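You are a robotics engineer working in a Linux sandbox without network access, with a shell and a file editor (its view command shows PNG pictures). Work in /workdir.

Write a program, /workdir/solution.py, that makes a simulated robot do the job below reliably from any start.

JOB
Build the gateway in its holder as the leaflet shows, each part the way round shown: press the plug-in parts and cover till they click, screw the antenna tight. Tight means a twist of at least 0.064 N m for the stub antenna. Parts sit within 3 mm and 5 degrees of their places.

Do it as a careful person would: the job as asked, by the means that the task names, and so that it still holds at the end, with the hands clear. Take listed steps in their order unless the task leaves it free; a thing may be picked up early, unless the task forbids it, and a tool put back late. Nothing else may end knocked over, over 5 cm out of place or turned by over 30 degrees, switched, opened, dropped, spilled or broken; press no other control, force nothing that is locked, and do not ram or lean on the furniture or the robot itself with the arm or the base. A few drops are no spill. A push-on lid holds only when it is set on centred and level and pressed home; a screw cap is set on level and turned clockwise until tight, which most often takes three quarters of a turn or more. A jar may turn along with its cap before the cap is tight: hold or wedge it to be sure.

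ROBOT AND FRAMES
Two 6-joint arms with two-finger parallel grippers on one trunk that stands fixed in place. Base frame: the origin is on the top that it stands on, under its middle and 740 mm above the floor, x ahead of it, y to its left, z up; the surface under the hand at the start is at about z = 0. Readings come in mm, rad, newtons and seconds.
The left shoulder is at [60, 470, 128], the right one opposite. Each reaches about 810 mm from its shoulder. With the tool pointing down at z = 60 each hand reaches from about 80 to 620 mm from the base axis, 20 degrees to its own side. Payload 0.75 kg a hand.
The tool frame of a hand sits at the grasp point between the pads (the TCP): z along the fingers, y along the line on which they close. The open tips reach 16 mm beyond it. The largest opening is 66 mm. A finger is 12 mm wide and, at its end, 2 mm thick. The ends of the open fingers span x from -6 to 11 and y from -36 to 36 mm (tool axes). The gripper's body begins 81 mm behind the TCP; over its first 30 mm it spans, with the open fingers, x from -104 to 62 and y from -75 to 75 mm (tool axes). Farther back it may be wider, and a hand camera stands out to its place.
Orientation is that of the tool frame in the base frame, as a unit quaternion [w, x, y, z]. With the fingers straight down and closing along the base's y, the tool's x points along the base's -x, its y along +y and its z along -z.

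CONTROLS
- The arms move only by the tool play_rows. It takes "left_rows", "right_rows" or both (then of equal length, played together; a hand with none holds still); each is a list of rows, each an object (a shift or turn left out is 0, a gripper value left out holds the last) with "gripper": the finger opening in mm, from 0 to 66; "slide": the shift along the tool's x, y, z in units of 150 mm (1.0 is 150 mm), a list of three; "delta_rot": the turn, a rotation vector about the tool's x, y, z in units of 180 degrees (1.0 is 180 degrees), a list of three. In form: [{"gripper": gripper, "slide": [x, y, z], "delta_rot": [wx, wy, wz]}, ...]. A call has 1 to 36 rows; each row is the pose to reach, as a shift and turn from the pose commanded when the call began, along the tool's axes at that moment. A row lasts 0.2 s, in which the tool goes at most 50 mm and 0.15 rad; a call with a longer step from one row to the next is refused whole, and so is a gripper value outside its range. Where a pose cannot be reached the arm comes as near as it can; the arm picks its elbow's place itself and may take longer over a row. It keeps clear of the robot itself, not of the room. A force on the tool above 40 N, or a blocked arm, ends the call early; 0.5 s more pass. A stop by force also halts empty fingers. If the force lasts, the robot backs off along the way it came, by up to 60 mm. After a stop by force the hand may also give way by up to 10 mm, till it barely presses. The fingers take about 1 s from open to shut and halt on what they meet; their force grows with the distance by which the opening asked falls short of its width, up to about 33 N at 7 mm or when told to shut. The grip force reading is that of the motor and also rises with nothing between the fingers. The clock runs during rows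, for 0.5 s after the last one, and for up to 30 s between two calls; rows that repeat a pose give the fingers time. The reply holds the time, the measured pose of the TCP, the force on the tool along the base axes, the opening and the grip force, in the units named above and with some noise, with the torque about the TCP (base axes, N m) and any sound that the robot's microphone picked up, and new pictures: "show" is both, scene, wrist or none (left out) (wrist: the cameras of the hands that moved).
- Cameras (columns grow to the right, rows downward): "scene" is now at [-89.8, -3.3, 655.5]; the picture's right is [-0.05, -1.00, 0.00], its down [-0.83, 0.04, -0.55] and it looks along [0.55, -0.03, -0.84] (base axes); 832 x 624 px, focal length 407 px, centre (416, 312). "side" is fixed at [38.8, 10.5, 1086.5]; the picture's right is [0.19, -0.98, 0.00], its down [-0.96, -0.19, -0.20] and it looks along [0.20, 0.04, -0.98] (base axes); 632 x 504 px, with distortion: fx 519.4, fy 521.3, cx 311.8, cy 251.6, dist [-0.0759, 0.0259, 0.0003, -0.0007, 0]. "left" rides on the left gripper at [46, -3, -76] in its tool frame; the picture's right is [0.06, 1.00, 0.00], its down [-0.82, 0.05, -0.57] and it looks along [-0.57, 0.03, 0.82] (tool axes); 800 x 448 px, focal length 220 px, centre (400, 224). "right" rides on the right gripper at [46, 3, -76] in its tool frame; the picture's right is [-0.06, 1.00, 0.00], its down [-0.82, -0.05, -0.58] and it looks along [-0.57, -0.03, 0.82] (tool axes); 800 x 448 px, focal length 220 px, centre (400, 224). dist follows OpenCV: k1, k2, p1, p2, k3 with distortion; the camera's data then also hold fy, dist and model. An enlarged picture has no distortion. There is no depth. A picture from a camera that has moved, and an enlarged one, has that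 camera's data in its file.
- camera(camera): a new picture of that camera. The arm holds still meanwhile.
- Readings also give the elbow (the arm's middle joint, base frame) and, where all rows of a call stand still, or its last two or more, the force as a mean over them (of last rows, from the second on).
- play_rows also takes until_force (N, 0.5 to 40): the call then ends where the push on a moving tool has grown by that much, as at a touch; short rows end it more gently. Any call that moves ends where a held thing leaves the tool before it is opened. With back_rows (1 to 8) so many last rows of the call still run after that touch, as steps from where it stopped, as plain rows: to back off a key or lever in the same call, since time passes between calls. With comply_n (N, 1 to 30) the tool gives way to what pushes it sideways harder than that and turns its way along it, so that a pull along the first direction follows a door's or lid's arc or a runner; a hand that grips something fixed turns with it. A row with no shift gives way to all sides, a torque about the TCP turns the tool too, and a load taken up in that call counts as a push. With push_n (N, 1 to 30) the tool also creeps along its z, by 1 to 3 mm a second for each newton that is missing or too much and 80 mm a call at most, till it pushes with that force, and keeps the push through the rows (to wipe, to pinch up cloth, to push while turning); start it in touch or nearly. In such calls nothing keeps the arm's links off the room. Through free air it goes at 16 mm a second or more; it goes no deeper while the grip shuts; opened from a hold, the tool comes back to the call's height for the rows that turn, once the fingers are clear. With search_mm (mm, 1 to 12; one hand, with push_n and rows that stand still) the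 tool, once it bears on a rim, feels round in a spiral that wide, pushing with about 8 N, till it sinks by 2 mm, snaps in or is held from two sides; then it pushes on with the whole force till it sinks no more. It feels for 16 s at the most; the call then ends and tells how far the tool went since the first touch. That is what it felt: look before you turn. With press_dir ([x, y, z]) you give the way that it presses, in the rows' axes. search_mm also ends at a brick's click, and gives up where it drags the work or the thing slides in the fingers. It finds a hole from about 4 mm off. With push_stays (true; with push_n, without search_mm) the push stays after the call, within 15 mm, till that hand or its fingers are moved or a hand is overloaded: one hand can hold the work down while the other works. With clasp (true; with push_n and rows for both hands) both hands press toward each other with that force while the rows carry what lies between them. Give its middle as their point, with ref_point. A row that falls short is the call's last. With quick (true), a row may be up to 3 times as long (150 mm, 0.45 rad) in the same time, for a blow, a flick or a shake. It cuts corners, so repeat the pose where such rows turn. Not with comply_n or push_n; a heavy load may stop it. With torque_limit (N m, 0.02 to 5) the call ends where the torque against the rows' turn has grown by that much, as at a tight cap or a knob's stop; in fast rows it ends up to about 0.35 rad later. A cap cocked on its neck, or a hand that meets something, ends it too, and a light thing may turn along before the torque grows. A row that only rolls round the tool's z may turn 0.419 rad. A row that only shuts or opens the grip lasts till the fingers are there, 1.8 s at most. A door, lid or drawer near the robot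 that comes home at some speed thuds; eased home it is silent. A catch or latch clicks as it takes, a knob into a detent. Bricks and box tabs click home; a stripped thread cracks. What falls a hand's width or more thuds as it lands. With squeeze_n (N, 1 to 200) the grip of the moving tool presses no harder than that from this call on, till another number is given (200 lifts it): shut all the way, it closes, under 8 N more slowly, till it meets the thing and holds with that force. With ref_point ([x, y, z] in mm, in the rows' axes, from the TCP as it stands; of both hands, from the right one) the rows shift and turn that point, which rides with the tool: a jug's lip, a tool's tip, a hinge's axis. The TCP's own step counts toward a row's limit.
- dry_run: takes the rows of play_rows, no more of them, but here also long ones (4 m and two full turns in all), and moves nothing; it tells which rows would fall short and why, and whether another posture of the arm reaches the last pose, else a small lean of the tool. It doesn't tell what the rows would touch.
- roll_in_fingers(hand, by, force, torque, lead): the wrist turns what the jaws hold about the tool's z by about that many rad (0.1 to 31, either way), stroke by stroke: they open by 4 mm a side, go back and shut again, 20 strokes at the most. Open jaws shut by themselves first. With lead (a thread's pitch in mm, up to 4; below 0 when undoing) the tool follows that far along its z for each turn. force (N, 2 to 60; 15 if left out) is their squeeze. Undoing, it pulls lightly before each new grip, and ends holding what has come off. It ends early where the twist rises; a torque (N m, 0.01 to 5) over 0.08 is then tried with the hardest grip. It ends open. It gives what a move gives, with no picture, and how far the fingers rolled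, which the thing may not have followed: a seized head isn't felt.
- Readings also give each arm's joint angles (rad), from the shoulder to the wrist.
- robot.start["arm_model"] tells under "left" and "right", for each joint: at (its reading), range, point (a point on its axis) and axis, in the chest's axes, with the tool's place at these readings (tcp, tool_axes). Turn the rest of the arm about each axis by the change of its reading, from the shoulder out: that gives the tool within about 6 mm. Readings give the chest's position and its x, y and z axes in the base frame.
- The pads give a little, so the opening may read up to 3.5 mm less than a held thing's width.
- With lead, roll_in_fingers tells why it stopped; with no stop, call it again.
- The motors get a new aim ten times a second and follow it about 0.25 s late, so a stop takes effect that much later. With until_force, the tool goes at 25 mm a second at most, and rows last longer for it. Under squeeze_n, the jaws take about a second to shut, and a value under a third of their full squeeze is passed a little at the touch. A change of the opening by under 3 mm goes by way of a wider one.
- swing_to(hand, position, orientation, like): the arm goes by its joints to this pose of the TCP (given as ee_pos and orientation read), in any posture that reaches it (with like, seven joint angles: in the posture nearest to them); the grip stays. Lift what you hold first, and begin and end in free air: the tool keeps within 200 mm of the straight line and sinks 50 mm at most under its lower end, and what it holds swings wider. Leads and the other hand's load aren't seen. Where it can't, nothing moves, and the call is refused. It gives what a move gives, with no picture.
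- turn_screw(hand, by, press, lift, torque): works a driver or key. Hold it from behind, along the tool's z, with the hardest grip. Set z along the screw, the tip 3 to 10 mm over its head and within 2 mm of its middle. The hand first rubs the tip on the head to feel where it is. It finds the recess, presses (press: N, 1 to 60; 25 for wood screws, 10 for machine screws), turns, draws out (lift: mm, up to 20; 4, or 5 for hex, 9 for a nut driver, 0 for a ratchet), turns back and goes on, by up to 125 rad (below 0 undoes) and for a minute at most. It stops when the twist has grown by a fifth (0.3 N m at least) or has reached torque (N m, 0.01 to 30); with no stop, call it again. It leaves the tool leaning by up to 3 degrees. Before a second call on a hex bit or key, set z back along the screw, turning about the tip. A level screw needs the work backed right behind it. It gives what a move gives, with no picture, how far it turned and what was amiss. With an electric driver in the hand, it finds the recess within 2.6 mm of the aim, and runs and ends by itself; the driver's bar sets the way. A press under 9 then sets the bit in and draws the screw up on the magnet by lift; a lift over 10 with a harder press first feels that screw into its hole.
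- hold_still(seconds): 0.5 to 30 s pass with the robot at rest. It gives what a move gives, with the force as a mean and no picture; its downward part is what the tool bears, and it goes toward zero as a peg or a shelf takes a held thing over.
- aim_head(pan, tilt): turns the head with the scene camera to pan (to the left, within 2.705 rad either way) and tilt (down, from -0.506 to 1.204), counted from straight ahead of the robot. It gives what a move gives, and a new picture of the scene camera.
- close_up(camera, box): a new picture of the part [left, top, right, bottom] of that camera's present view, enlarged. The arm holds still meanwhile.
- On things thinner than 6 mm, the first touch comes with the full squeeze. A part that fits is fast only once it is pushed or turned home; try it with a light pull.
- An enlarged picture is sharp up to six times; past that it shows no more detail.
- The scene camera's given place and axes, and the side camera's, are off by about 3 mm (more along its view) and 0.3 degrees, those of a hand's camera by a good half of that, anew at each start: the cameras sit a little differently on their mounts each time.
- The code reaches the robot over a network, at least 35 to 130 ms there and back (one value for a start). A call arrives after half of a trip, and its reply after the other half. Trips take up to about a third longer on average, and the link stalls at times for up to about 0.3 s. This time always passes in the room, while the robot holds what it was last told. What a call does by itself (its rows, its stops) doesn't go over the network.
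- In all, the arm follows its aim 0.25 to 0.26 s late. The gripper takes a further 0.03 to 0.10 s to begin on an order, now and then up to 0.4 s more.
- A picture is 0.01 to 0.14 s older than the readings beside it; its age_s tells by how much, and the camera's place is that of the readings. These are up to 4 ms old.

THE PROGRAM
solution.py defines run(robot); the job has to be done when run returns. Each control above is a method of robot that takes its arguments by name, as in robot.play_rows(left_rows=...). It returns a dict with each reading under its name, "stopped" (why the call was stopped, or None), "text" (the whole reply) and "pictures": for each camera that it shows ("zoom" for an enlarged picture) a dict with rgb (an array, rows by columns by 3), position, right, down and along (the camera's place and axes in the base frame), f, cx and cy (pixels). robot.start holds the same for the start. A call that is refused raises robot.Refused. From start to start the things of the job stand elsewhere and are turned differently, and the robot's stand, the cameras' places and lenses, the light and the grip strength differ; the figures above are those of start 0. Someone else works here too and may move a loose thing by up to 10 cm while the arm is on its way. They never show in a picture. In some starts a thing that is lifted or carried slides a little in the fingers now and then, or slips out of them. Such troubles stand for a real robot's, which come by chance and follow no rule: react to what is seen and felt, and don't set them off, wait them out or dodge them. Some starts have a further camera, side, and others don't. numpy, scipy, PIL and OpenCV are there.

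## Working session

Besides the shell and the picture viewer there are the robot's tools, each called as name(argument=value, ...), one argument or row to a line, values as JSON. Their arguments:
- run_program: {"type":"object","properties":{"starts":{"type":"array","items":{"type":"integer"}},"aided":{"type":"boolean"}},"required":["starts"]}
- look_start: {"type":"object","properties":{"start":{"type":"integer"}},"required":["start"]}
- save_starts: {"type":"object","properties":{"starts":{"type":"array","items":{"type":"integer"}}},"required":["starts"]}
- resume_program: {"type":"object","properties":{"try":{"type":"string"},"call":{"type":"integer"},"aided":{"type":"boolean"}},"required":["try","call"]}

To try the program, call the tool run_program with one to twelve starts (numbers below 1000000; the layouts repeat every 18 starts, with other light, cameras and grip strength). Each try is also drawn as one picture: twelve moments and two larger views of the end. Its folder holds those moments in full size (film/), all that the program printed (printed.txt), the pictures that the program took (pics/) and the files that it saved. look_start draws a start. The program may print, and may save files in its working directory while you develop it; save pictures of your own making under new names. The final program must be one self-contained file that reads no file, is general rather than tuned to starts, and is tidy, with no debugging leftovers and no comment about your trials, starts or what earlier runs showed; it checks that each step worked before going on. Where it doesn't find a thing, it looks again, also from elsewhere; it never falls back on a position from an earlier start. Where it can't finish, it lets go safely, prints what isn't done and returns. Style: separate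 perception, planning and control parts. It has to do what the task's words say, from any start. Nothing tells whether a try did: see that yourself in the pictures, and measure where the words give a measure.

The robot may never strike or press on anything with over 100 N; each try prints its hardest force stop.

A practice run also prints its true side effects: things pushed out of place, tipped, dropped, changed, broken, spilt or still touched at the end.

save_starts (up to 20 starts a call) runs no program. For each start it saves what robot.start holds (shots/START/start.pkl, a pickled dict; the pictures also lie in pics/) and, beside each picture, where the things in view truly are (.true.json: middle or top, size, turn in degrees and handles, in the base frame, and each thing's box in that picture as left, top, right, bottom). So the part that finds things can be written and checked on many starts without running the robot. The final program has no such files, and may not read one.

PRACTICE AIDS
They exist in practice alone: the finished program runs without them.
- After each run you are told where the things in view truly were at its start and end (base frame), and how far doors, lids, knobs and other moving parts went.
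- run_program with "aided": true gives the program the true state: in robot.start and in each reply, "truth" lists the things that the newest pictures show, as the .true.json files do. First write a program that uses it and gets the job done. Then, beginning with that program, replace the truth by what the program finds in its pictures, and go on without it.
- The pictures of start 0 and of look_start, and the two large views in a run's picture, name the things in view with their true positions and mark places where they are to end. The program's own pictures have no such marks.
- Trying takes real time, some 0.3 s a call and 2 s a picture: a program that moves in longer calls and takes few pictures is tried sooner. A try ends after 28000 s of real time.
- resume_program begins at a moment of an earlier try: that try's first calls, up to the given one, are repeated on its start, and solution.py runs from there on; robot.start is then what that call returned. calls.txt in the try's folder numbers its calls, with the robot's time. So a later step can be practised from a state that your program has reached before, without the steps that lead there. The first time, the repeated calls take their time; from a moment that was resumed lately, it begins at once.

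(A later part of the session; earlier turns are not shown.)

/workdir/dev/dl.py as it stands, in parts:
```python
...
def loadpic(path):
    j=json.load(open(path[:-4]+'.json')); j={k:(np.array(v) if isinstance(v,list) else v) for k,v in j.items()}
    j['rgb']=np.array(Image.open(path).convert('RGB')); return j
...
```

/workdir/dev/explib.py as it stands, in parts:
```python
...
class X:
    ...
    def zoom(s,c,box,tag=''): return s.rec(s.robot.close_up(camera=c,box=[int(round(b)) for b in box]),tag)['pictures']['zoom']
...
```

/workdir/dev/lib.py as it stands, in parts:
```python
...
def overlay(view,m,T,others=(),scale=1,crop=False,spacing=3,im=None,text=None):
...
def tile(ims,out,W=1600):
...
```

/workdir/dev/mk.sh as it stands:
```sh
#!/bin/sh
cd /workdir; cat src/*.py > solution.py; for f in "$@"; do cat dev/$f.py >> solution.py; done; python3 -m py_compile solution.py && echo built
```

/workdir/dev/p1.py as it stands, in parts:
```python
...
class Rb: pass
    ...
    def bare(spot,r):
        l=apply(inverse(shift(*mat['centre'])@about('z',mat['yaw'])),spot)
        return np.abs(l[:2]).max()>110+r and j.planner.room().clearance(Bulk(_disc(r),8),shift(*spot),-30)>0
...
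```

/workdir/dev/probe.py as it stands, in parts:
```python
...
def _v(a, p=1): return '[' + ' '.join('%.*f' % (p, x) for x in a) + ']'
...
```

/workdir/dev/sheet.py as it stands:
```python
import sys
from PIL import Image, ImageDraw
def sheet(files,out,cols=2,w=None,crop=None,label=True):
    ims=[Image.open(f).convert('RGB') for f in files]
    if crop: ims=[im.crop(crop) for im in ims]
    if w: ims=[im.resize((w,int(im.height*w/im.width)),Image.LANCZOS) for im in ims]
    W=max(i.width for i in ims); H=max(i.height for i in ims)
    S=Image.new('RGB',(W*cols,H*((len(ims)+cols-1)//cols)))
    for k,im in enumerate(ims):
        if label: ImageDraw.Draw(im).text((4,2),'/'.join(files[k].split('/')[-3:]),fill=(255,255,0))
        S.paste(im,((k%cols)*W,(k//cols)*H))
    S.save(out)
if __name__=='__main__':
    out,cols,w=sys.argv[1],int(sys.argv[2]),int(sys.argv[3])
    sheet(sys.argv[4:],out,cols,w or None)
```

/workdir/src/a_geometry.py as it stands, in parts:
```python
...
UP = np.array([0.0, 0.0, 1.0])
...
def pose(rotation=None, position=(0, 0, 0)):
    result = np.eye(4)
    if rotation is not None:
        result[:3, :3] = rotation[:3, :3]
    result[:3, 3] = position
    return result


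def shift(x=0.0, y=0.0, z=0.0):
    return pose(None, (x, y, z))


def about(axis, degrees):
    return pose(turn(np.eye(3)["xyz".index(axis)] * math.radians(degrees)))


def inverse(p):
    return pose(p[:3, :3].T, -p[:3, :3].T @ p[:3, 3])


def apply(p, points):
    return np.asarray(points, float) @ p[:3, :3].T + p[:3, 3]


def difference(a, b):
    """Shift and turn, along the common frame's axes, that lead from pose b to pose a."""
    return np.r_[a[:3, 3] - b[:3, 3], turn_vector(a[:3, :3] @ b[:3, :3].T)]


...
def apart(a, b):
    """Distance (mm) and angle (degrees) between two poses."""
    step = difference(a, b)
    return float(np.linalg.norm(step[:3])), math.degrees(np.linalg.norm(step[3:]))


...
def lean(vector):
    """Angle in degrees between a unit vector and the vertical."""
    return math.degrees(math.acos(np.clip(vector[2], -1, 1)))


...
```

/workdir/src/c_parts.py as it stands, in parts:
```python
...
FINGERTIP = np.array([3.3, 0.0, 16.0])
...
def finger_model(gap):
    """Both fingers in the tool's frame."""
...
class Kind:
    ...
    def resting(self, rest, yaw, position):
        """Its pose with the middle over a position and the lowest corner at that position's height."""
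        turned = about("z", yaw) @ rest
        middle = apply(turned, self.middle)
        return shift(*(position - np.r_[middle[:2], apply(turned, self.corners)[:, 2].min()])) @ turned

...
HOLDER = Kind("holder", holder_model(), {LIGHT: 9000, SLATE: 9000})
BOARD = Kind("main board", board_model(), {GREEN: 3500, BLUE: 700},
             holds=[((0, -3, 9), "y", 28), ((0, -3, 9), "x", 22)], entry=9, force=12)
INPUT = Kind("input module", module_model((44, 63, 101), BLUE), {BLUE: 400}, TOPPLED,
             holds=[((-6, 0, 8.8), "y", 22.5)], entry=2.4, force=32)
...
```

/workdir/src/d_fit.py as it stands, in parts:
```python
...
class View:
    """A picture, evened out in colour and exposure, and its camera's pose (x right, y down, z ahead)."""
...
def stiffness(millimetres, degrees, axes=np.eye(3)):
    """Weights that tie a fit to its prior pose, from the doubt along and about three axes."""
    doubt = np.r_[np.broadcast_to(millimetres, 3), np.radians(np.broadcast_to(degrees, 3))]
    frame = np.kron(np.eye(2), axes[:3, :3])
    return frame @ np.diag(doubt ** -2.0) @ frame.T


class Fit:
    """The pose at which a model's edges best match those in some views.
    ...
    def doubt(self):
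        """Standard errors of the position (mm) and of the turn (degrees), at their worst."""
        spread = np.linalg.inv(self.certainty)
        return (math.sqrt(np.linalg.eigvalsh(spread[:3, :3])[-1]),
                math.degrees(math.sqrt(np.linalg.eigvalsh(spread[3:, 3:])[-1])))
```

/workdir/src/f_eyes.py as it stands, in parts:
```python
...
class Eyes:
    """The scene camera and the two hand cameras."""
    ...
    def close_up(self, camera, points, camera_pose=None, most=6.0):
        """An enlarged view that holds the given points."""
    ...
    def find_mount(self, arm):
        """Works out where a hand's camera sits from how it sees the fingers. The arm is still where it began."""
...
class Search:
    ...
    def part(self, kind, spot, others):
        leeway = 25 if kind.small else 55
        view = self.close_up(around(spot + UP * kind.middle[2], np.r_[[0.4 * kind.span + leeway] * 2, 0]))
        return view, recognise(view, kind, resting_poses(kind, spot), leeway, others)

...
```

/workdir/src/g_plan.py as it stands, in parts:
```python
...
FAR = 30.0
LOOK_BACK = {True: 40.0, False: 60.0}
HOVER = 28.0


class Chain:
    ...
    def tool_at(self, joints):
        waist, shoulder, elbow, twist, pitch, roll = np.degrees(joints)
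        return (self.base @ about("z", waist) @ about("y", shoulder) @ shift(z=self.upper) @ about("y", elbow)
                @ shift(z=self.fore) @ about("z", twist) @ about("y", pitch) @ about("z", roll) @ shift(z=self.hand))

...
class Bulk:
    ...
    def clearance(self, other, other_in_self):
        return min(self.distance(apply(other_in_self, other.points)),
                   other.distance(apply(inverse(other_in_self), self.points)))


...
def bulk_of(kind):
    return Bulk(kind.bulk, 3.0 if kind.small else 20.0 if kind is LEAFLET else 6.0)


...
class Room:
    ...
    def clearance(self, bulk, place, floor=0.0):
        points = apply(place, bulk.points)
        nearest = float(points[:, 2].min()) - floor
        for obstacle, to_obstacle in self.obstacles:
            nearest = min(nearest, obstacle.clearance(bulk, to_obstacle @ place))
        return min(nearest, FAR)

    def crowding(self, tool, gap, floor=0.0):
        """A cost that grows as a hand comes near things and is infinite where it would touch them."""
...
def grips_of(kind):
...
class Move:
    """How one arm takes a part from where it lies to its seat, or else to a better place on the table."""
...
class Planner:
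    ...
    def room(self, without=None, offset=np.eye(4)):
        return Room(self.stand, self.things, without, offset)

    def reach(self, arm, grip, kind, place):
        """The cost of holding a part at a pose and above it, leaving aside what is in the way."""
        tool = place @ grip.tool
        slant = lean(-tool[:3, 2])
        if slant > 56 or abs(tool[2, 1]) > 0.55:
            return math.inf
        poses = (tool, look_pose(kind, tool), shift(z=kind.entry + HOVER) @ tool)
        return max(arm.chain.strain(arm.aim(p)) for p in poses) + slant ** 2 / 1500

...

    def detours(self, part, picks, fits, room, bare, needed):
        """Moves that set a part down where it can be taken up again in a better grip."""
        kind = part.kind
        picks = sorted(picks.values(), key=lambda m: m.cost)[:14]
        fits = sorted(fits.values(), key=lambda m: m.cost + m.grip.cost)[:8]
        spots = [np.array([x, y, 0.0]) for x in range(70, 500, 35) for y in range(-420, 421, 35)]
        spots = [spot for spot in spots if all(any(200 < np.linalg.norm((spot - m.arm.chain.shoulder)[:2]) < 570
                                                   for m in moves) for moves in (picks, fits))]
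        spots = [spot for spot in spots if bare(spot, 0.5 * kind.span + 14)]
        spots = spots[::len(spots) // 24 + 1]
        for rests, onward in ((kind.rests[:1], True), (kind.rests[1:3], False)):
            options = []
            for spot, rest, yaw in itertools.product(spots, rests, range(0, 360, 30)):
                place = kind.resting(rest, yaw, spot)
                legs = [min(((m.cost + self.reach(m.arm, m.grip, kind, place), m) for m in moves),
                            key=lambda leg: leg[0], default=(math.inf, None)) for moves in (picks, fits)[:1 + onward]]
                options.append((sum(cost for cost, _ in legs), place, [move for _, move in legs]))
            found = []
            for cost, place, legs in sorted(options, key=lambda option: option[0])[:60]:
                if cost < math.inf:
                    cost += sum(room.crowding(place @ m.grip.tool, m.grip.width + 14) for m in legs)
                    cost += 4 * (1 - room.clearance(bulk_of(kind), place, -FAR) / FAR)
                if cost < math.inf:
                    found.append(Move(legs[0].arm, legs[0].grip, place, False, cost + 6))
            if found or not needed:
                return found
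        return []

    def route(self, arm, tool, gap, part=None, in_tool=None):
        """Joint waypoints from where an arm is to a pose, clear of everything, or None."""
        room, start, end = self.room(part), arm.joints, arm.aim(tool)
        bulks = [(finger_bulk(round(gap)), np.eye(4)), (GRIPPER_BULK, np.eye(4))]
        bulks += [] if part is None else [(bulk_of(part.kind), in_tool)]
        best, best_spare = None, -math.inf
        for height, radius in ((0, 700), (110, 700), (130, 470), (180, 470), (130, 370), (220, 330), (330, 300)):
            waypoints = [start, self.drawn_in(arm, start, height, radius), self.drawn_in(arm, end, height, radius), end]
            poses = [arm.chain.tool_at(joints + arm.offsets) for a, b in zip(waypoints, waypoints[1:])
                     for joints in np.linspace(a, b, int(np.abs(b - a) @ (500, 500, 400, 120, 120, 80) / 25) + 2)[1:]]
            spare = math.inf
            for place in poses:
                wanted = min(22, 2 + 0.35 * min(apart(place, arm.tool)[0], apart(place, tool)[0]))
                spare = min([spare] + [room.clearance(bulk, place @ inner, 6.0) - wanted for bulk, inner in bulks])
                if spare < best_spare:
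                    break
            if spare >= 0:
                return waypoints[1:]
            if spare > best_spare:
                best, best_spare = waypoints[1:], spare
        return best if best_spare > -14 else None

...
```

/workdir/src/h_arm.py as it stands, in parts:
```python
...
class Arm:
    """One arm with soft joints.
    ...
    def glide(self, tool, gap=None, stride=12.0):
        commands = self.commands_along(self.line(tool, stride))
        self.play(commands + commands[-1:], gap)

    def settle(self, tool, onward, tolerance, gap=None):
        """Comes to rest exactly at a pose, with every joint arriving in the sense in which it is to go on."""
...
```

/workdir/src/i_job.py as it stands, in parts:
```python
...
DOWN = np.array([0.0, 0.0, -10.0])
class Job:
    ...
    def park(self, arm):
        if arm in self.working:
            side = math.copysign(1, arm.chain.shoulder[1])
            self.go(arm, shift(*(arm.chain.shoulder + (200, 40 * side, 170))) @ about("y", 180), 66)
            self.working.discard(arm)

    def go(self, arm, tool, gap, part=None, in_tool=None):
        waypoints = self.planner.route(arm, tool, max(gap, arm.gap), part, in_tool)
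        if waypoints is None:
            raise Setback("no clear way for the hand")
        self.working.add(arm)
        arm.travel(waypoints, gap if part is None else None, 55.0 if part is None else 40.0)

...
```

```bash
cd /workdir && python3 - <<'EOF'
p='src/g_plan.py'; s=open(p).read()
i=s.index("    def detours("); j=s.index("    def route(")
s=s[:i]+'''    def detours(self, part, picks, fits, room, bare, needed):
        """Moves that stand a part where it can be taken up in a better grip, or else lay it on its side."""
        kind = part.kind
        for rest in kind.rests[:3 if needed else 1]:
            legs = [sorted((m for m in picks.values() if lean(-(rest @ m.grip.tool)[:3, 2]) <= STEEPEST),
                           key=lambda m: m.cost)[:12]]
            if rest is kind.rests[0]:
                legs.append(sorted(fits.values(), key=lambda m: m.cost + m.grip.cost)[:8])
            spots = [np.array([x, y, 0.0]) for x in range(70, 500, 35) for y in range(-420, 421, 35)]
            spots = [spot for spot in spots if all(any(200 < np.linalg.norm((spot - m.arm.chain.shoulder)[:2]) < 570
                                                       for m in leg) for leg in legs)]
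            spots = [spot for spot in spots if bare(spot, 0.5 * kind.span + 14)]
            options = []
            for spot, yaw in itertools.product(spots[::len(spots) // 24 + 1], range(0, 360, 30)):
                place = kind.resting(rest, yaw, spot)
                best = [min(((m.cost + self.reach(m.arm, m.grip, kind, place), m) for m in leg), key=lambda c: c[0])
                        for leg in legs]
                options.append((sum(cost for cost, _ in best), place, [move for _, move in best]))
            found = []
            for cost, place, moves in sorted(options, key=lambda option: option[0])[:80]:
                if cost < math.inf:
                    cost += sum(room.crowding(place @ m.grip.tool, m.grip.width + 14) for m in moves)
                    cost += 4 * (1 - room.clearance(bulk_of(kind), place, -FAR) / FAR)
                if cost < math.inf:
                    found.append(Move(moves[0].arm, moves[0].grip, place, False, cost + 6))
            if found:
                return found
        return []

'''+s[j:]
s=s.replace("if slant > 56 or","if slant > STEEPEST or").replace("HOVER = 28.0\n","HOVER = 28.0\nSTEEPEST = 56.0\n")
open(p,'w').write(s)
EOF
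dev/mk.sh probe x1; cd dev; timeout 550 python3 p1.py
```

```text
built
(1.584483128770956e-05, 2.4787046641865104e-08) [-0.6   0.33  1.25 -0.    1.58 -0.6 ] 305.9191559873294 299.9179387765927 199.74508754910593
(1.79464687134097e-05, 2.6884462491390494e-08) [1.07 0.56 0.78 0.   1.83 1.06] 305.87798220859247 300.0402806291182 199.74939299031675
0 4s board l28/0 c0 | inpu r22/10 c0 | radi r22/10 c0 | rela r20/0 c0 | rela l20/10 c0 | back l14/0 c2 | cover l45/0 c0 | sign l20/20 c1 | powe r15/10 c0 | stub r12/0 c0
1 3s board l28/0 c0 | inpu r22/0 c0 | radi r22/20 c8 | rela l20/0 c0 | rela r20/10 c0 | back r14/30 c5 | cover l45/0 c0 | sign r20/30 c4 | powe r15/10 c0 | stub r12/0 c1
2 3s board l28/10 c0 | inpu r22/0 c0 | radi r22/0 c0 | rela r20/0 c0 | rela r20/0 c0 | back r14/0 c2 | cover l45/10 c0 | sign r20/20 c1 | powe r15/10 c0 | stub r12/0 c0
3 3s board l28/0 c0 | inpu l22/0 c0 | radi r22/20 c2 | rela l20/0 c0 | rela r13/10 c1 | back r14/30 c5 | cover l45/0 c0 | sign r20/30 c5 | powe r15/10 c0 | stub r12/0 c1
4 9s board l28/0 c0 | inpu r22/10 c4 | radi r22/10 c1 | rela r20/10 c0 | rela l20/0 c0 | back l14/0 c2 | cover l45/0 c0 | sign l20/10 c0 | powe r15/80 STAGE c11 | powe l15/90 STAGE c10 | powe l15/90 STAGE c10 | stub r12/0 c0
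5 4s board l22/0 c0 | inpu r22/0 c0 | radi r22/20 c2 | rela r20/10 c0 | rela l20/10 c0 | back l14/0 c2 | cover l45/10 c1 | sign r20/20 c2 | powe r15/10 c0 | stub r12/0 c0
6 3s board l28/10 c0 | inpu r22/0 c0 | radi r22/0 c2 | rela r20/20 c1 | rela r13/0 c0 | back r14/0 c2 | cover l45/10 c1 | sign r20/10 c0 | powe r15/10 c0 | stub r12/0 c0
7 8s board l28/0 c0 | inpu r22/0 c0 | radi l22/10 c0 | rela l20/90 STAGE c10 | rela l20/90 STAGE c10 | rela l20/90 STAGE c10 | rela r20/10 c0 | back r14/20 c5 | cover l45/0 c0 | sign r20/50 c13 | powe r15/10 c0 | stub r12/0 c1
8 4s board l28/0 c0 | inpu r22/10 c0 | radi r22/10 STAGE c6 | radi l22/0 c0 | rela r13/20 c2 | rela r20/10 c0 | back r14/30 c5 | cover l45/0 c0 | sign r20/40 c6 | powe r15/10 c0 | stub r12/0 c1
9 3s board l28/0 c0 | inpu r22/0 c2 | radi r22/20 c8 | rela r13/20 c2 | rela l20/0 c0 | back l14/20 c4 | cover l45/0 c0 | sign r20/30 c4 | powe r15/20 c1 | stub r12/0 c1
10 8s board l28/0 c0 | inpu r22/0 c0 | radi r22/10 STAGE c6 | radi l22/0 c0 | rela r13/20 c2 | rela l20/10 c0 | back r14/20 STAGE c9 | back l14/0 c2 | cover l45/0 c0 | sign l20/10 c0 | powe r15/100 STAGE c11 | powe r15/90 STAGE c10 | powe r15/90 STAGE c10 | stub r12/0 c1
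11 4s board l28/0 c0 | inpu r22/10 c0 | radi l22/10 c2 | rela r13/20 c3 | rela r13/10 c2 | back l14/10 c3 | cover l45/0 c0 | sign l20/30 c2 | powe r15/20 c1 | stub r12/0 STAGE c6 | stub l12/0 c0
12 4s board l28/0 c0 | inpu r22/10 c0 | radi r22/20 c1 | rela r13/10 c1 | rela l20/10 c0 | back l14/0 c2 | cover l45/0 c0 | sign r20/20 c3 | powe r15/10 c0 | stub r12/0 c0
13 6s board l28/10 c0 | inpu r22/10 c0 | radi r22/0 c0 | rela r20/90 STAGE c10 | rela r20/90 STAGE c10 | rela r20/90 STAGE c10 | rela r20/30 c3 | back r14/0 c2 | cover l45/10 c1 | sign r20/10 c0 | powe r15/10 c0 | stub r12/0 c0
14 4s board l28/10 c0 | inpu r22/0 c0 | radi r22/0 c1 | rela r20/0 c0 | rela r20/10 c0 | back l14/10 STAGE c9 | back r14/0 c2 | cover l45/10 c1 | sign r20/10 c0 | powe r15/10 c0 | stub r12/0 c0
15 7s board l28/0 c0 | inpu l22/0 c0 | radi r22/0 c0 | rela r20/0 c0 | rela r20/0 c0 | back l14/20 c6 | cover l45/0 c0 | sign r20/10 c0 | powe r15/90 STAGE c11 | powe r15/90 STAGE c10 | powe r15/90 STAGE c10 | stub r12/0 c0
16 4s board l28/10 c0 | inpu r22/0 c0 | radi r22/20 c1 | rela l20/0 c0 | rela r20/10 c0 | back r14/20 c4 | cover l45/10 c0 | sign l20/10 c0 | powe r15/10 c1 | stub r12/0 c0
17 4s board l28/10 c0 | inpu r22/0 c0 | radi r22/0 c0 | rela r20/0 c0 | rela r20/0 c0 | back r14/0 c2 | cover l45/10 c1 | sign r20/10 c0 | powe r15/90 STAGE c10 | powe r15/40 c9 | stub r12/0 c0
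```

run_program(
  starts=[0],
)

```text
start 0: the program crashed; ended at 94 s after 60 calls; force stops 0; side effects: gw input is still touched; picture: runs/012_start0/film.png
truly, at the start (base frame, mm): main board middle [116.0, 268.0, 16.0], turned -177.0 degrees; radio module middle [247.0, -271.0, 13.0], turned 177.0 degrees; input module middle [424.0, -56.0, 7.0], turned -85.0 degrees; relay middle [458.0, -233.0, 8.0], turned 176.0 degrees; relay middle [411.0, 48.0, 8.0], turned 66.0 degrees; backup cell middle [413.0, 101.0, 7.0], turned 47.0 degrees; gateway cover middle [366.0, 261.0, 19.0], turned 9.0 degrees; signal terminal middle [449.0, -4.0, 13.0], turned -156.0 degrees; power terminal middle [150.0, -278.0, 13.0], turned 110.0 degrees; stub antenna middle [371.0, -360.0, 35.0], turned -92.0 degrees; gateway housing middle [279.0, 0.0, 16.0], turned -90.0 degrees; gateway leaflet middle [613.0, 55.0, 133.0], turned -96.0 degrees; kitting mat middle [299.0, -282.0, 8.0], turned -92.0 degrees
truly, at the end (base frame, mm): main board middle [280.0, -1.0, 33.0], turned -90.0 degrees; radio module middle [247.0, -271.0, 13.0], turned 177.0 degrees; input module middle [426.0, -56.0, 7.0], turned -86.0 degrees; relay middle [458.0, -233.0, 8.0], turned 176.0 degrees; relay middle [411.0, 48.0, 8.0], turned 66.0 degrees; backup cell middle [413.0, 101.0, 7.0], turned 47.0 degrees; gateway cover middle [366.0, 261.0, 19.0], turned 9.0 degrees; signal terminal middle [449.0, -4.0, 13.0], turned -156.0 degrees; power terminal middle [150.0, -278.0, 13.0], turned 110.0 degrees; stub antenna middle [371.0, -360.0, 35.0], turned -92.0 degrees; gateway housing middle [279.0, 0.0, 16.0], turned -90.0 degrees; gateway leaflet middle [613.0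, 55.0, 133.0], turned -96.0 degrees; kitting mat middle [299.0, -282.0, 8.0], turned -92.0 degrees
  9.7 plan main board [115 262 0] left w28 open44 tilt0 seat cost 0.0 0.2s
 24.2  fixed o001 0.84 n373 [-3.7 -4.7 0.1][-2.5 -0.8 1.6] doubt [0.19 0.32]
 28.7  lying o002 [-3.2 -7.2 9.3] turn 0 lean 0.0 low 9.2
 28.7 plan main board [112 254 9] left w28 open44 tilt0 seat cost 0.1 0.2s
 31.6  settle x1 [0.2 -0.5 0.1][-0.2 0.1 0.0]
 41.5  held o003 0.84 [0.5 0.0 6.2][-0.1 0.9 -0.0] doubt [0.09 0.27] gap 27.0
 41.5  fixed o004 0.96 n56 [1.7 -0.1 -1.8][0.3 0.9 0.1] doubt [3.23 1.89]
 49.2  settle x4 [-0.5 -0.3 -0.4][0.0 0.2 -0.1]
 49.2  held o005 0.82 [0.0 0.0 -0.0][-0.1 0.1 -0.0] doubt [0.08 0.25] gap 27.0
 49.2  fixed o006 0.85 n116 [-0.8 -1.4 0.1][-0.3 -0.3 -0.1] doubt [0.74 0.35]
 58.3  settle x5 [0.4 1.2 -3.1][0.5 0.5 0.1]
 60.1 down [-0.1 0.3 3.0][-0.0 0.5 0.2] F [0.8 -3.0 10.7] [0.45 -0.04 -0.01] dq [3 -1 -4 3 -8 0] gap 27.0
 61.4 press 5 [-0.0 -0.1 2.9][-0.3 0.4 0.2] F [0.5 -1.4 14.5] [0.46 0.22 -0.07] dq [3 4 -5 4 -9 0] gap 27.0
 62.6 press 8 [0.1 -0.0 2.9][-0.2 0.3 0.1] F [-1.3 4.3 14.2] [0.42 0.22 -0.10] dq [3 7 1 2 -18 -0] gap 27.0
 62.6  held o007 0.79 [0.0 0.4 -0.4][-1.1 -0.0 0.0] doubt [0.08 0.26] gap 27.0
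 67.5 plan input module [425 -61 -5] right w22 open38 tilt0 seat cost 0.2 0.2s
 76.7  fixed o008 0.72 n585 [7.5 -0.5 2.4][-2.0 0.9 0.2] doubt [0.22 0.24]
 80.0  lying o009 [-3.7 7.3 3.5] turn 2 lean 1.9 low -2.4
 80.0 plan input module [421 -54 -2] right w22 open38 tilt0 seat cost 1.0 0.1s
 90.0  settle x5 [1.2 1.9 -0.6][0.5 -0.3 0.1]
 92.9  settle x1 [0.3 -0.0 -1.1][0.4 -0.1 -0.1]
Traceback (most recent call last):
  File "solution.py", line 1616, in run
    j=Job(robot); j.parts=j.parts[:4]; j.do()
                                       ~~~~^^
  File "solution.py", line 1410, in do
    self.advance(part)
    ~~~~~~~~~~~~^^^^^^
  File "solution.py", line 1466, in advance
    in_tool = self.pick(part, move)
  File "solution.py", line 1506, in pick
    self.check_grip(arm, move.grip)
    ~~~~~~~~~~~~~~~^^^^^^^^^^^^^^^^
  File "solution.py", line 1514, in check_grip
    raise Setback("the fingers do not hold the part as planned")
<run_path>.Setback: the fingers do not hold the part as planned
```

```bash
cd /workdir/runs/012_start0 && python3 ../../dev/sheet.py /workdir/view/a.png 3 600 o00[1-9]*.jpg; tail -12 calls.txt
```

```text
49 76.7 s play_rows
50 76.9 s close_up
51 80.0 s play_rows
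52 80.1 s close_up
53 83.4 s play_rows
54 85.0 s play_rows
55 86.7 s play_rows
56 88.4 s play_rows
57 90.0 s play_rows
58 91.3 s play_rows
59 92.9 s play_rows
60 94.0 s play_rows
```

View /workdir/view/a.png

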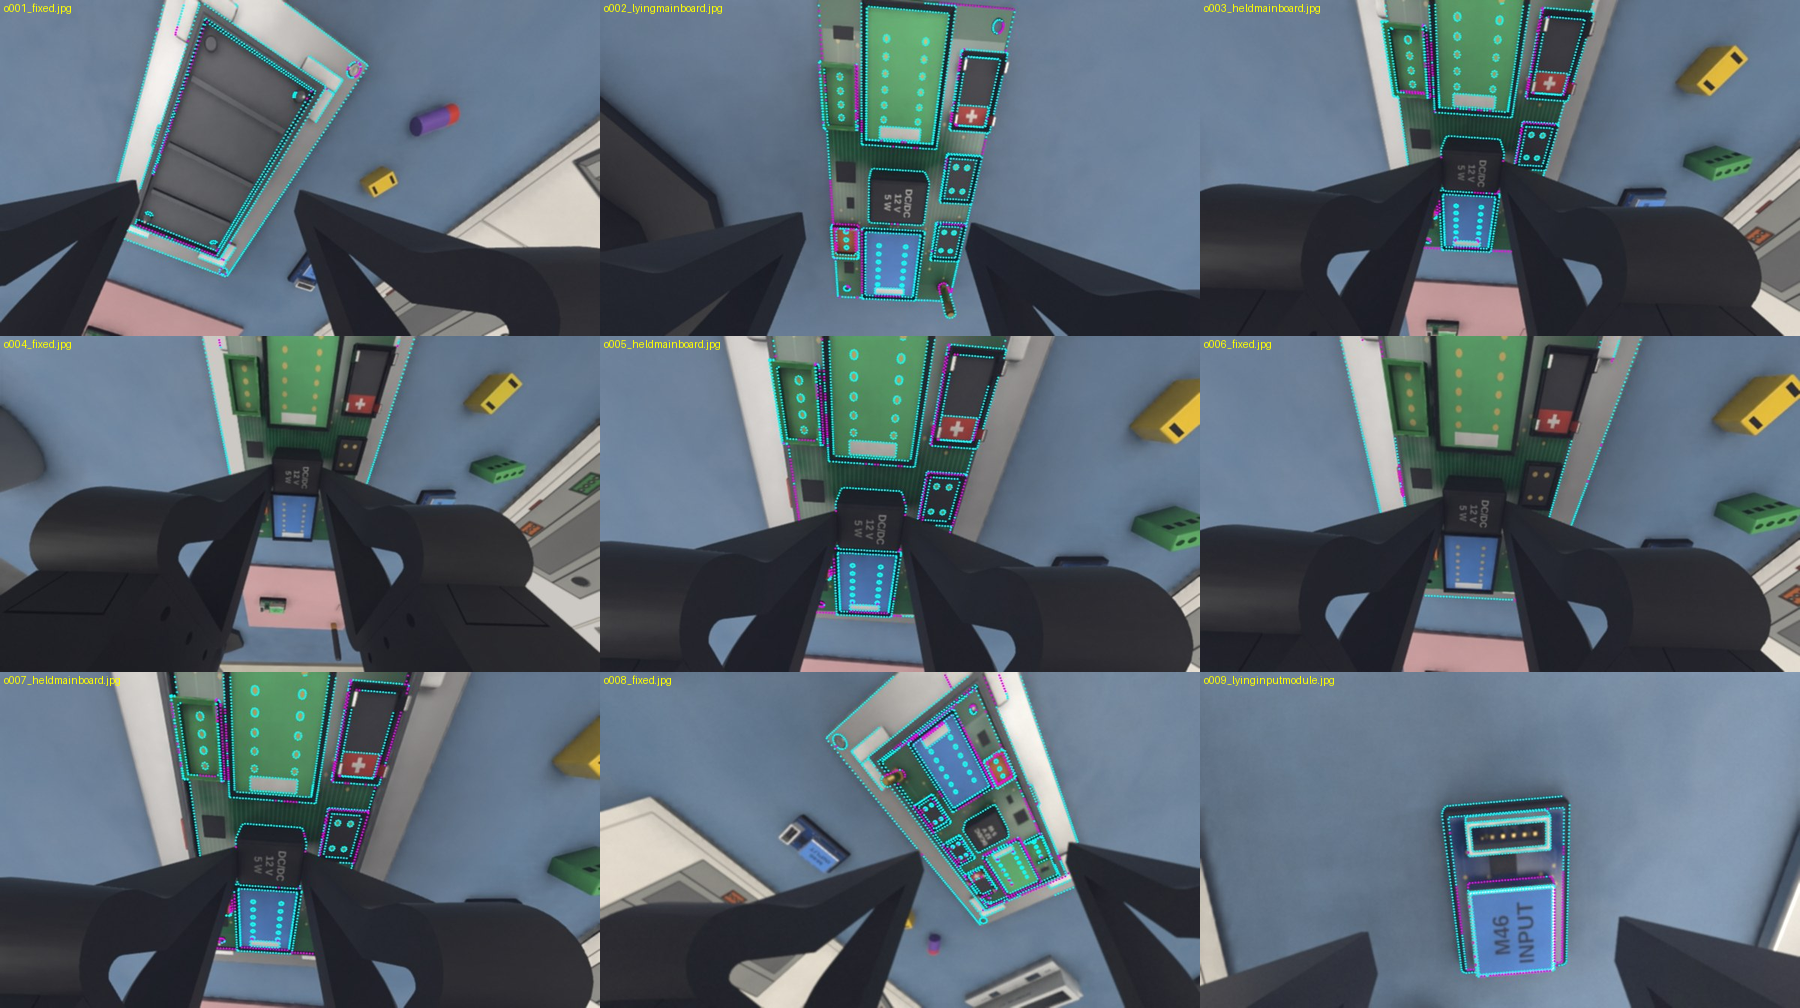

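View /workdir/runs/012_start0/film.png

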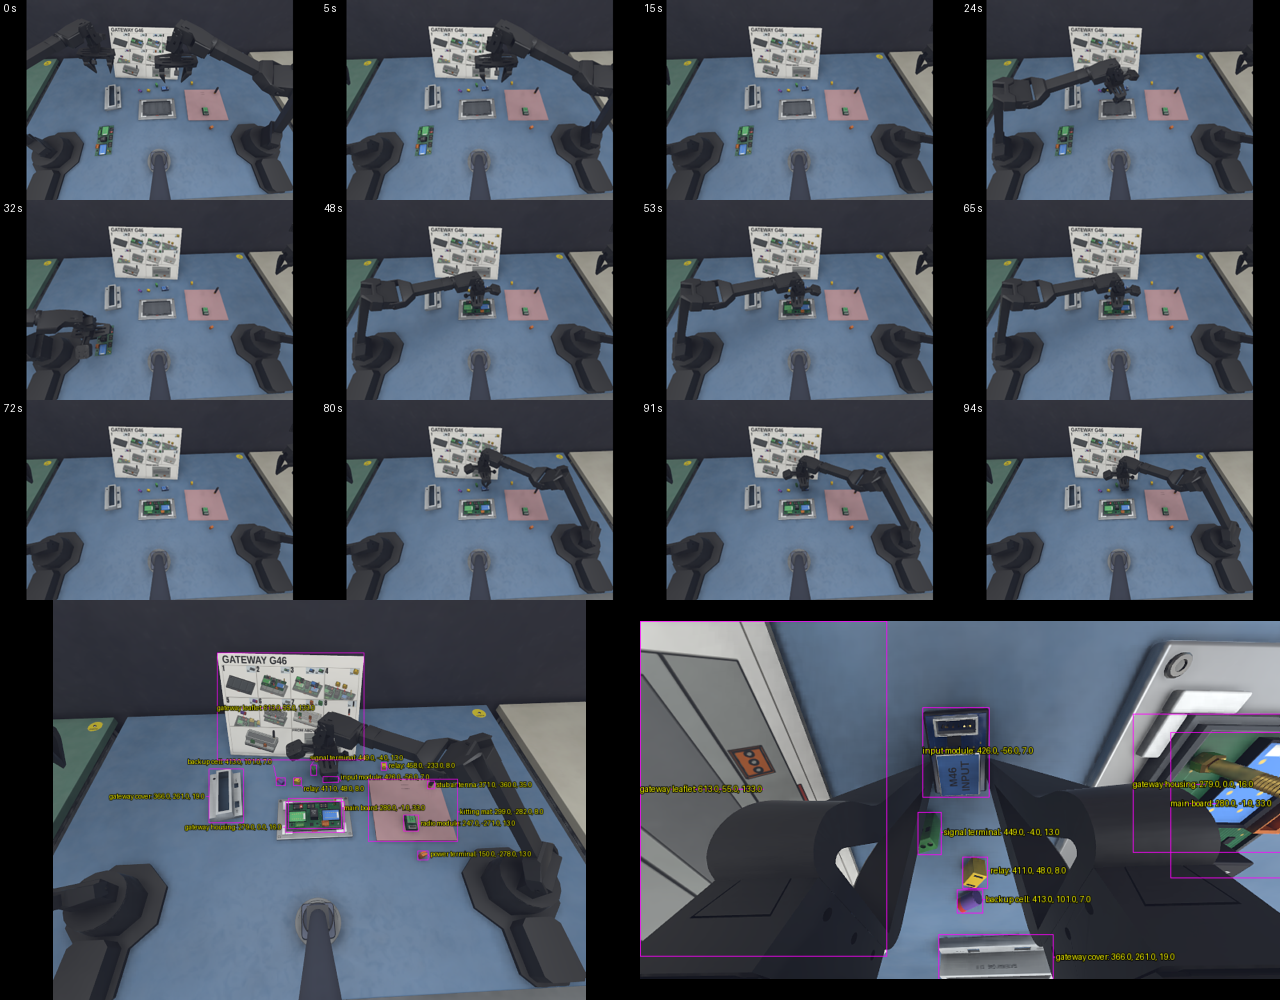

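```bash
cd /workdir; cat dev/e5.py; cat > dev/x2.py <<'EOF'
def run(robot):
    print(robot.start['text'])
    robot.close_up(camera='right',box=[270,100,530,246]); robot.close_up(camera='scene',box=[340,290,478,394]); robot.close_up(camera='scene',box=[364,220,502,324])
EOF
dev/mk.sh x2
```

```text
def run(robot):
    x=X2(robot); t0=time.time(); rng=np.random.default_rng(1); H=('left','right')
    P={'left':np.array([280,130,90.]),'right':np.array([330,-90,90.])}
    for h in H:
        x.goto(h,P[h]+[0,0,40],Rd)
        try: x.swing(h,P[h],Rd)
        except robot.Refused as e: print(h,e); x.goto(h,P[h],Rd)
    def both(seq,tag):
        kw={}
        for h in H:
            p0,R0=x.cmd[h]
            kw[h+'_rows']=[dict(slide=(R0.T@(p-p0)/150).tolist(),delta_rot=(Rot.from_matrix(R0.T@R).as_rotvec()/np.pi).tolist()) for p,R in seq[h]]
            x.cmd[h]=seq[h][-1]
        x.rec(robot.play_rows(**kw),tag)
    for i in range(6): both({h:[(P[h],Rd)] for h in H},'noop')
    for i in range(3): x.rec(robot.hold_still(seconds=2),'noop')
    for a in range(3):
        for s in list(range(1,7))+list(range(5,-7,-1))+list(range(-5,1)):
            both({h:[(P[h]+np.eye(3)[a]*s,Rd)] for h in H},'stair%d'%a)
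    q0={h:x.solve(h,P[h],Rd) for h in H}
    x.save(); A=np.array([8,14,-14,6,7,7])*1e-3
    for name,pat in(('plain',[0]),('d1',[1.6,-1.4,1.2,-1,.8,0]),('d3',[1.5,1.5,-1.2,-1.2,1,1,0]),('side',[2,2,1,0]),('side2',[2,2,1.6,1.2,.8,.4,0,0])):
        for i in range(10):
            d=rng.normal(0,.006,6)
            both({h:[x.K[h].fk(q0[h]+d+A*f) for f in pat] for h in H},name); x.save()
    x.save(); print(time.time()-t0)
built
```

resume_program(
  try="012_start0",
  call=60,
  aided=true,
)

```text
start 0: the program ran to its end; ended at 94 s after 3 calls; force stops 0; side effects: gw input is still touched; picture: runs/013_start0/film.png
truly, at the start (base frame, mm): main board middle [116.0, 268.0, 16.0], turned -177.0 degrees; radio module middle [247.0, -271.0, 13.0], turned 177.0 degrees; input module middle [424.0, -56.0, 7.0], turned -85.0 degrees; relay middle [458.0, -233.0, 8.0], turned 176.0 degrees; relay middle [411.0, 48.0, 8.0], turned 66.0 degrees; backup cell middle [413.0, 101.0, 7.0], turned 47.0 degrees; gateway cover middle [366.0, 261.0, 19.0], turned 9.0 degrees; signal terminal middle [449.0, -4.0, 13.0], turned -156.0 degrees; power terminal middle [150.0, -278.0, 13.0], turned 110.0 degrees; stub antenna middle [371.0, -360.0, 35.0], turned -92.0 degrees; gateway housing middle [279.0, 0.0, 16.0], turned -90.0 degrees; gateway leaflet middle [613.0, 55.0, 133.0], turned -96.0 degrees; kitting mat middle [299.0, -282.0, 8.0], turned -92.0 degrees
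truly, at the end (base frame, mm): main board middle [280.0, -1.0, 33.0], turned -90.0 degrees; radio module middle [247.0, -271.0, 13.0], turned 177.0 degrees; input module middle [426.0, -56.0, 7.0], turned -86.0 degrees; relay middle [458.0, -233.0, 8.0], turned 176.0 degrees; relay middle [411.0, 48.0, 8.0], turned 66.0 degrees; backup cell middle [413.0, 101.0, 7.0], turned 47.0 degrees; gateway cover middle [366.0, 261.0, 19.0], turned 9.0 degrees; signal terminal middle [449.0, -4.0, 13.0], turned -156.0 degrees; power terminal middle [150.0, -278.0, 13.0], turned 110.0 degrees; stub antenna middle [371.0, -360.0, 35.0], turned -92.0 degrees; gateway housing middle [279.0, 0.0, 16.0], turned -90.0 degrees; gateway leaflet middle [613.0, 55.0, 133.0], turned -96.0 degrees; kitting mat middle [299.0, -282.0, 8.0], turned -92.0 degrees
time_s: 94.0
left_ee_pos: [264.4, 508.0, 294.4]
left_orientation: [0.025, -0.015, 1.0, -0.002]
left_wrist_force: [1.0, 0.3, 1.3]
left_mean force: [1.92, -0.19, 1.03]
left_torque: [0.0, -0.05, 0.0]
left_finger_gap: 65.9
left_finger_force: 0.2
left_joint angles: [-0.195, -0.503, 0.0, 1.824, 0.014, 1.773, -0.164]
left_elbow: [-31.0, 452.1, 420.0]
right_ee_pos: [426.9, -48.8, 21.5]
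right_orientation: [0.014, 0.735, -0.677, 0.017]
right_wrist_force: [3.9, 5.7, 1.9]
right_mean force: [4.05, 5.46, 1.74]
right_torque: [-0.09, 0.12, 0.08]
right_finger_gap: 30.7
right_finger_force: 33.0
right_joint angles: [0.866, 0.88, 0.0, 0.867, -0.033, 1.426, -0.784]
right_elbow: [234.0, -264.9, 273.7]
right joints allow a turn about the tool's z of: [3.84, -2.269]
chest position: [-0.2, -0.0, 128.1]
chest axes: [[1.0, 0.0, 0.0], [0.0, 1.0, 0.0], [0.0, 0.0, 1.0]]
head pan, tilt: [-0.047, 0.99]
```

```bash
cd /workdir/runs/013_start0 && ls pics; python3 ../../dev/sheet.py /workdir/view/a.png 2 832 pics/*zoom.png
```

```text
076_zoom.json
076_zoom.png
077_zoom.json
077_zoom.png
078_zoom.json
078_zoom.png
```

View /workdir/view/a.png

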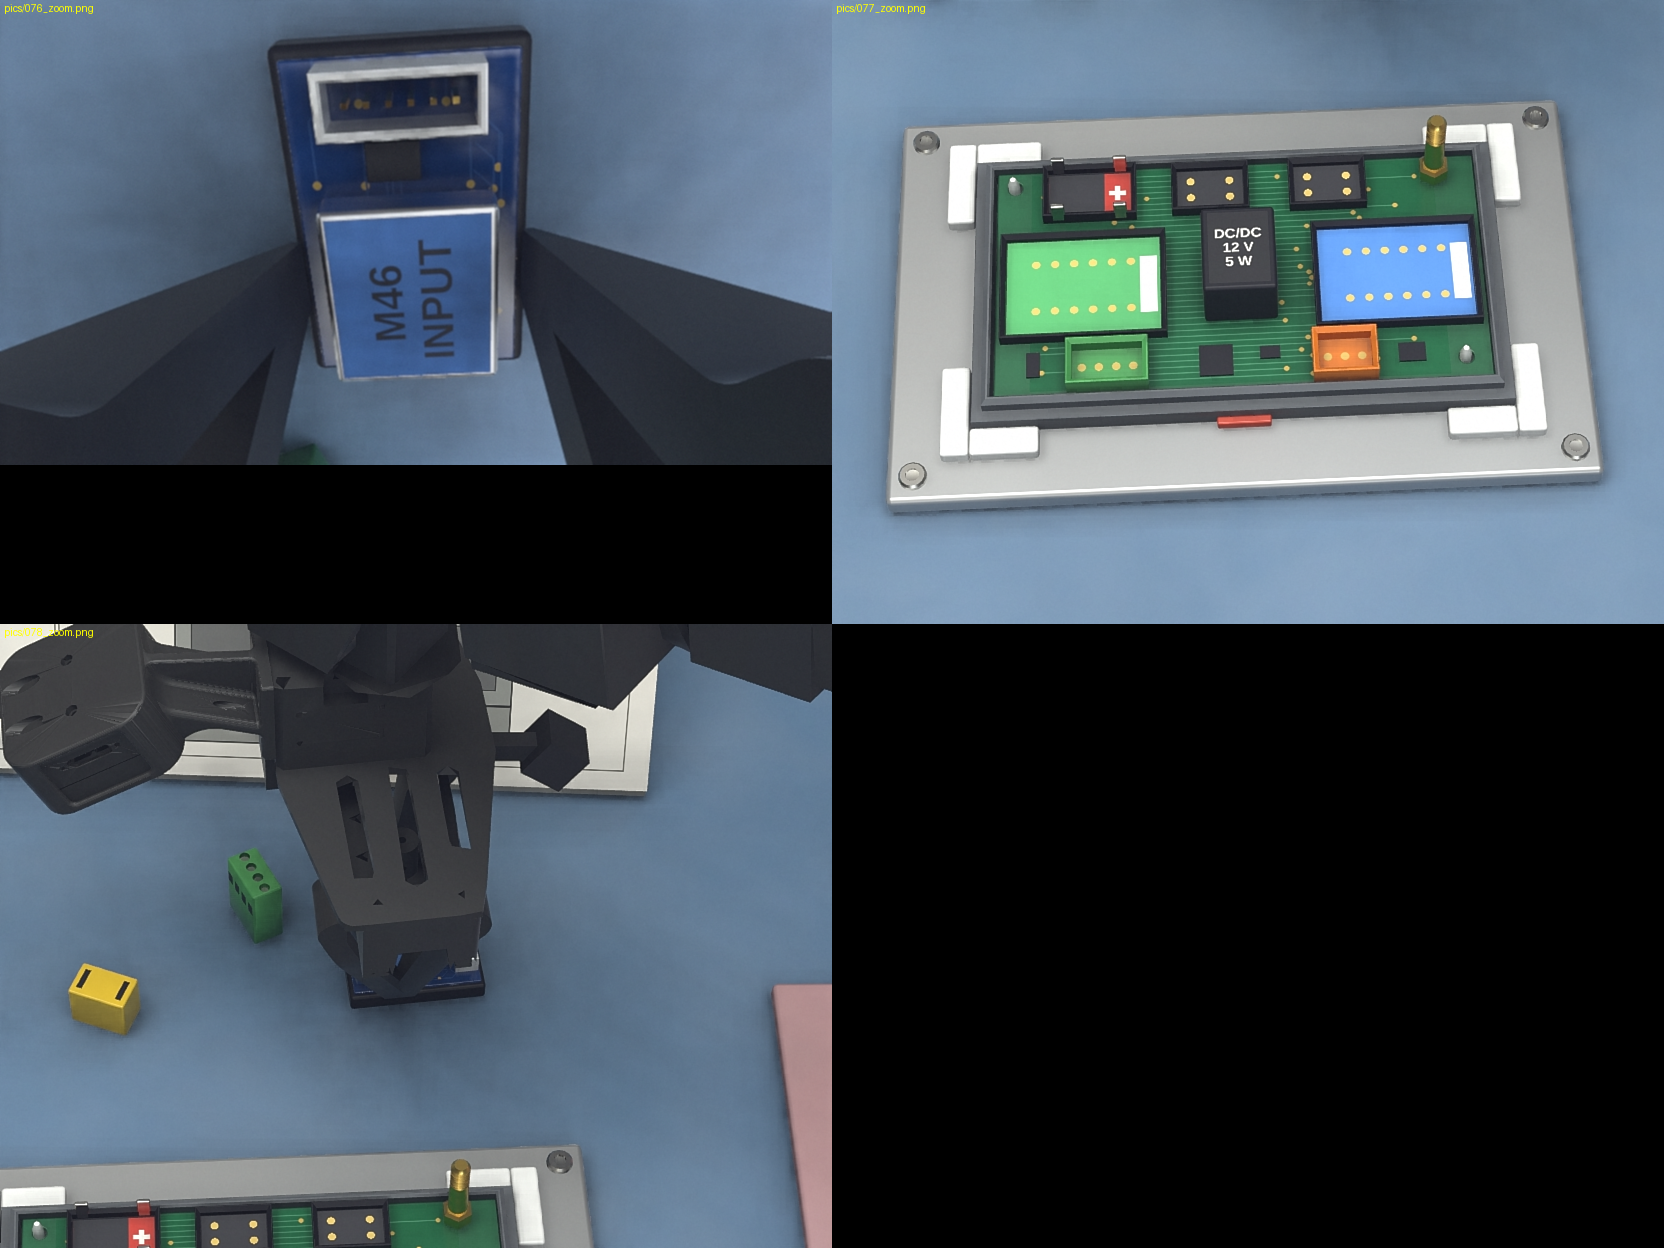

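```bash
cd /workdir/dev && cat > g1.py <<'EOF'
from lib import *
st=pickle.load(open('/workdir/shots/0/start.pkl','rb'))
class Rb:
    start=st
    def close_up(s,camera,box): return {'pictures':{'zoom':loadpic(sorted(glob.glob('/workdir/runs/012_start0/pics/*zoom.png'))[camera=='right'])}}
rb=Rb(); e=Eyes(rb); A={h:Arm(rb,h) for h in('left','right')}
for h in A:
    e.find_mount(A[h]); told=inverse(A[h].reading)@e.lenses[h].pose; print(h,e.mounts[h][:3,3],told[:3,3],apart(e.mounts[h],told))
V=View(loadpic('/workdir/runs/013_start0/pics/076_zoom.png'),e.balance['right'],e.mounts['right'])
g=[g for g in grips_of(INPUT) if g.cost==0]; fm=finger_model(30.7)
F=max((Fit(INPUT.model,[(V,[(fm,np.eye(4))])],inverse(x.tool),stiffness(8,6),(30,20,12,7,4,3),up=-UP) for x in g),key=lambda f:f.score)
print(F.score,'tip in module',apply(inverse(F.pose),FINGERTIP),F.doubt())
im=overlay(V,INPUT.model,F.pose,[(fm,np.eye(4))]); im=overlay(V,fm,np.eye(4),[(INPUT.model,F.pose)],im=im)
G=Fit(fm,[(V,[(INPUT.model,F.pose)])],np.eye(4),stiffness(3,.2),(12,8,5,3),up=-UP); print('fingers',G.score,G.pose[:3,3])
V=View(loadpic('/workdir/runs/013_start0/pics/077_zoom.png'),e.balance['scene'])
H=shift(279,0,0)@about('z',-90); B=H@shift(z=17)
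for i in range(2):
    H=Fit(HOLDER.model,[(V,[(BOARD.model,B)])],H,stiffness((8,8,.01),(.01,.01,3)),(25,14,7,4,3)).pose
    B=Fit(BOARD.model,[(V,[(HOLDER.model,H)])],H@shift(z=17),stiffness((.3,.3,5),(1,1,1)),(14,7,4,3)).pose
print((inverse(H)@B)[:3,3])
im2=overlay(V,HOLDER.model,H,[(BOARD.model,B)]); im2=overlay(V,BOARD.model,B,[(HOLDER.model,H)],im=im2)
tile([im,im2],'../view/a.png',1700)
EOF
python3 g1.py
```

```text
left [ 45.02  -0.88 -75.07] [ 45.88  -3.25 -76.83] (3.0776149901915844, 0.14915950012448834)
right [ 46.2    3.04 -76.71] [ 45.71   1.51 -77.3 ] (1.7112252419872784, 0.11042655629644142)
0.7683253166721847 tip in module [-6.18 -0.    6.73] (0.10846028659882972, 0.23542685857965143)
fingers 0.930037074020033 [-0.14 -0.01  0.62]
[ 0.53  1.03 16.27]
```

View /workdir/view/a.png

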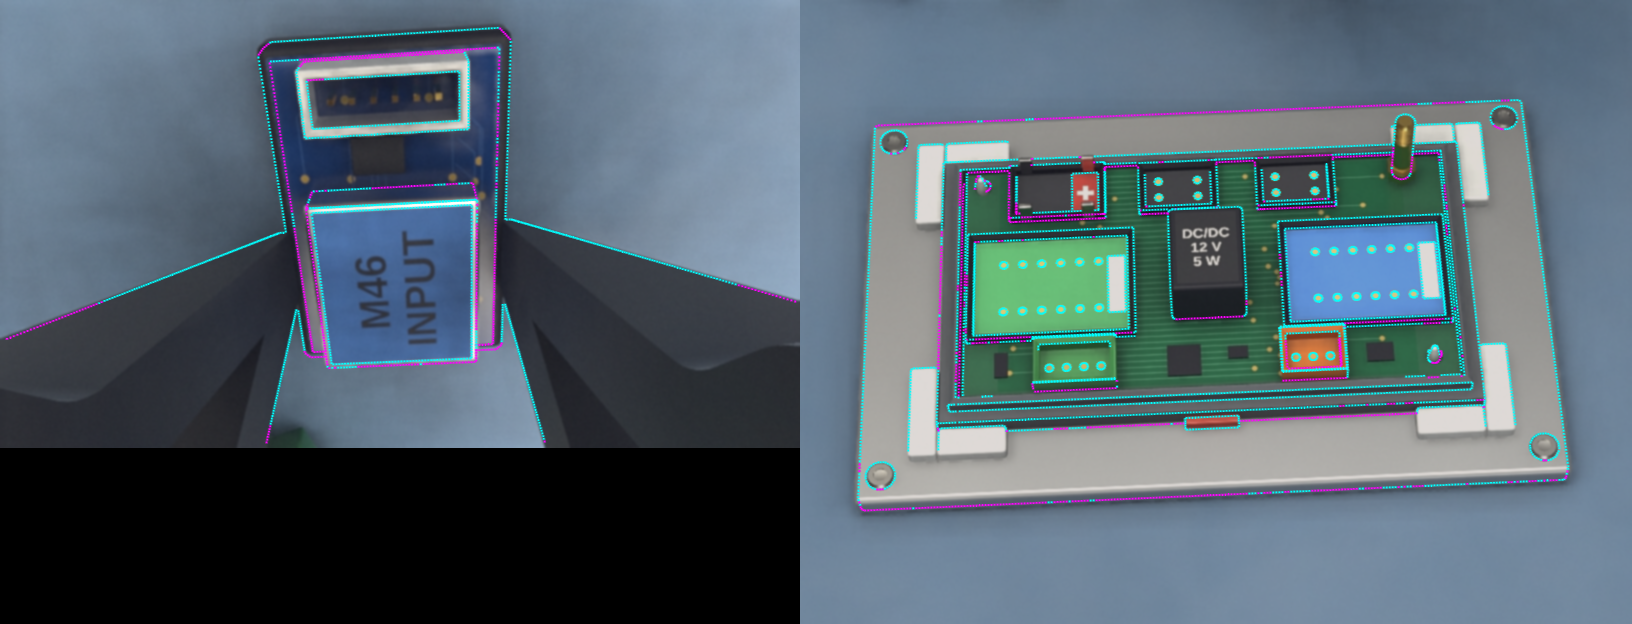

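```bash
cd /workdir; cat > dev/x3.py <<'EOF'
def run(robot):
    j=Job(robot); rng=np.random.default_rng(0)
    class Log:
        def __getattr__(s,n):
            def f(**k):
                r=getattr(robot,n)(**k); return r
            return f
    old=Arm.play
    def play(s,*a,**k):
        old(s,*a,**k); print('   ',s.side[0],_v(s.sense,0),'err',_v((s.goal-s.joints)*1000),'lead',_v((s.command-s.joints)*1000),_v(difference(s.tool,s.chain.tool_at(s.goal))[:3]))
    Arm.play=play
    for arm,P in((j.arms[0],[(279,0,70,90),(150,250,70,0)]),(j.arms[1],[(421,-54,70,90),(279,-47,70,-90)])):
        for x,y,z,yaw in P:
            T=shift(x,y,z)@about('z',yaw)@about('y',180)
            j.go(arm,shift(z=25)@T,30)
            arm.settle(T,DOWN,0.01)
            arm.glide(shift(z=-8)@T,stride=3); arm.glide(shift(z=25)@T,stride=8)
        j.park(arm)
EOF
dev/mk.sh probe x3
```

```text
built
```

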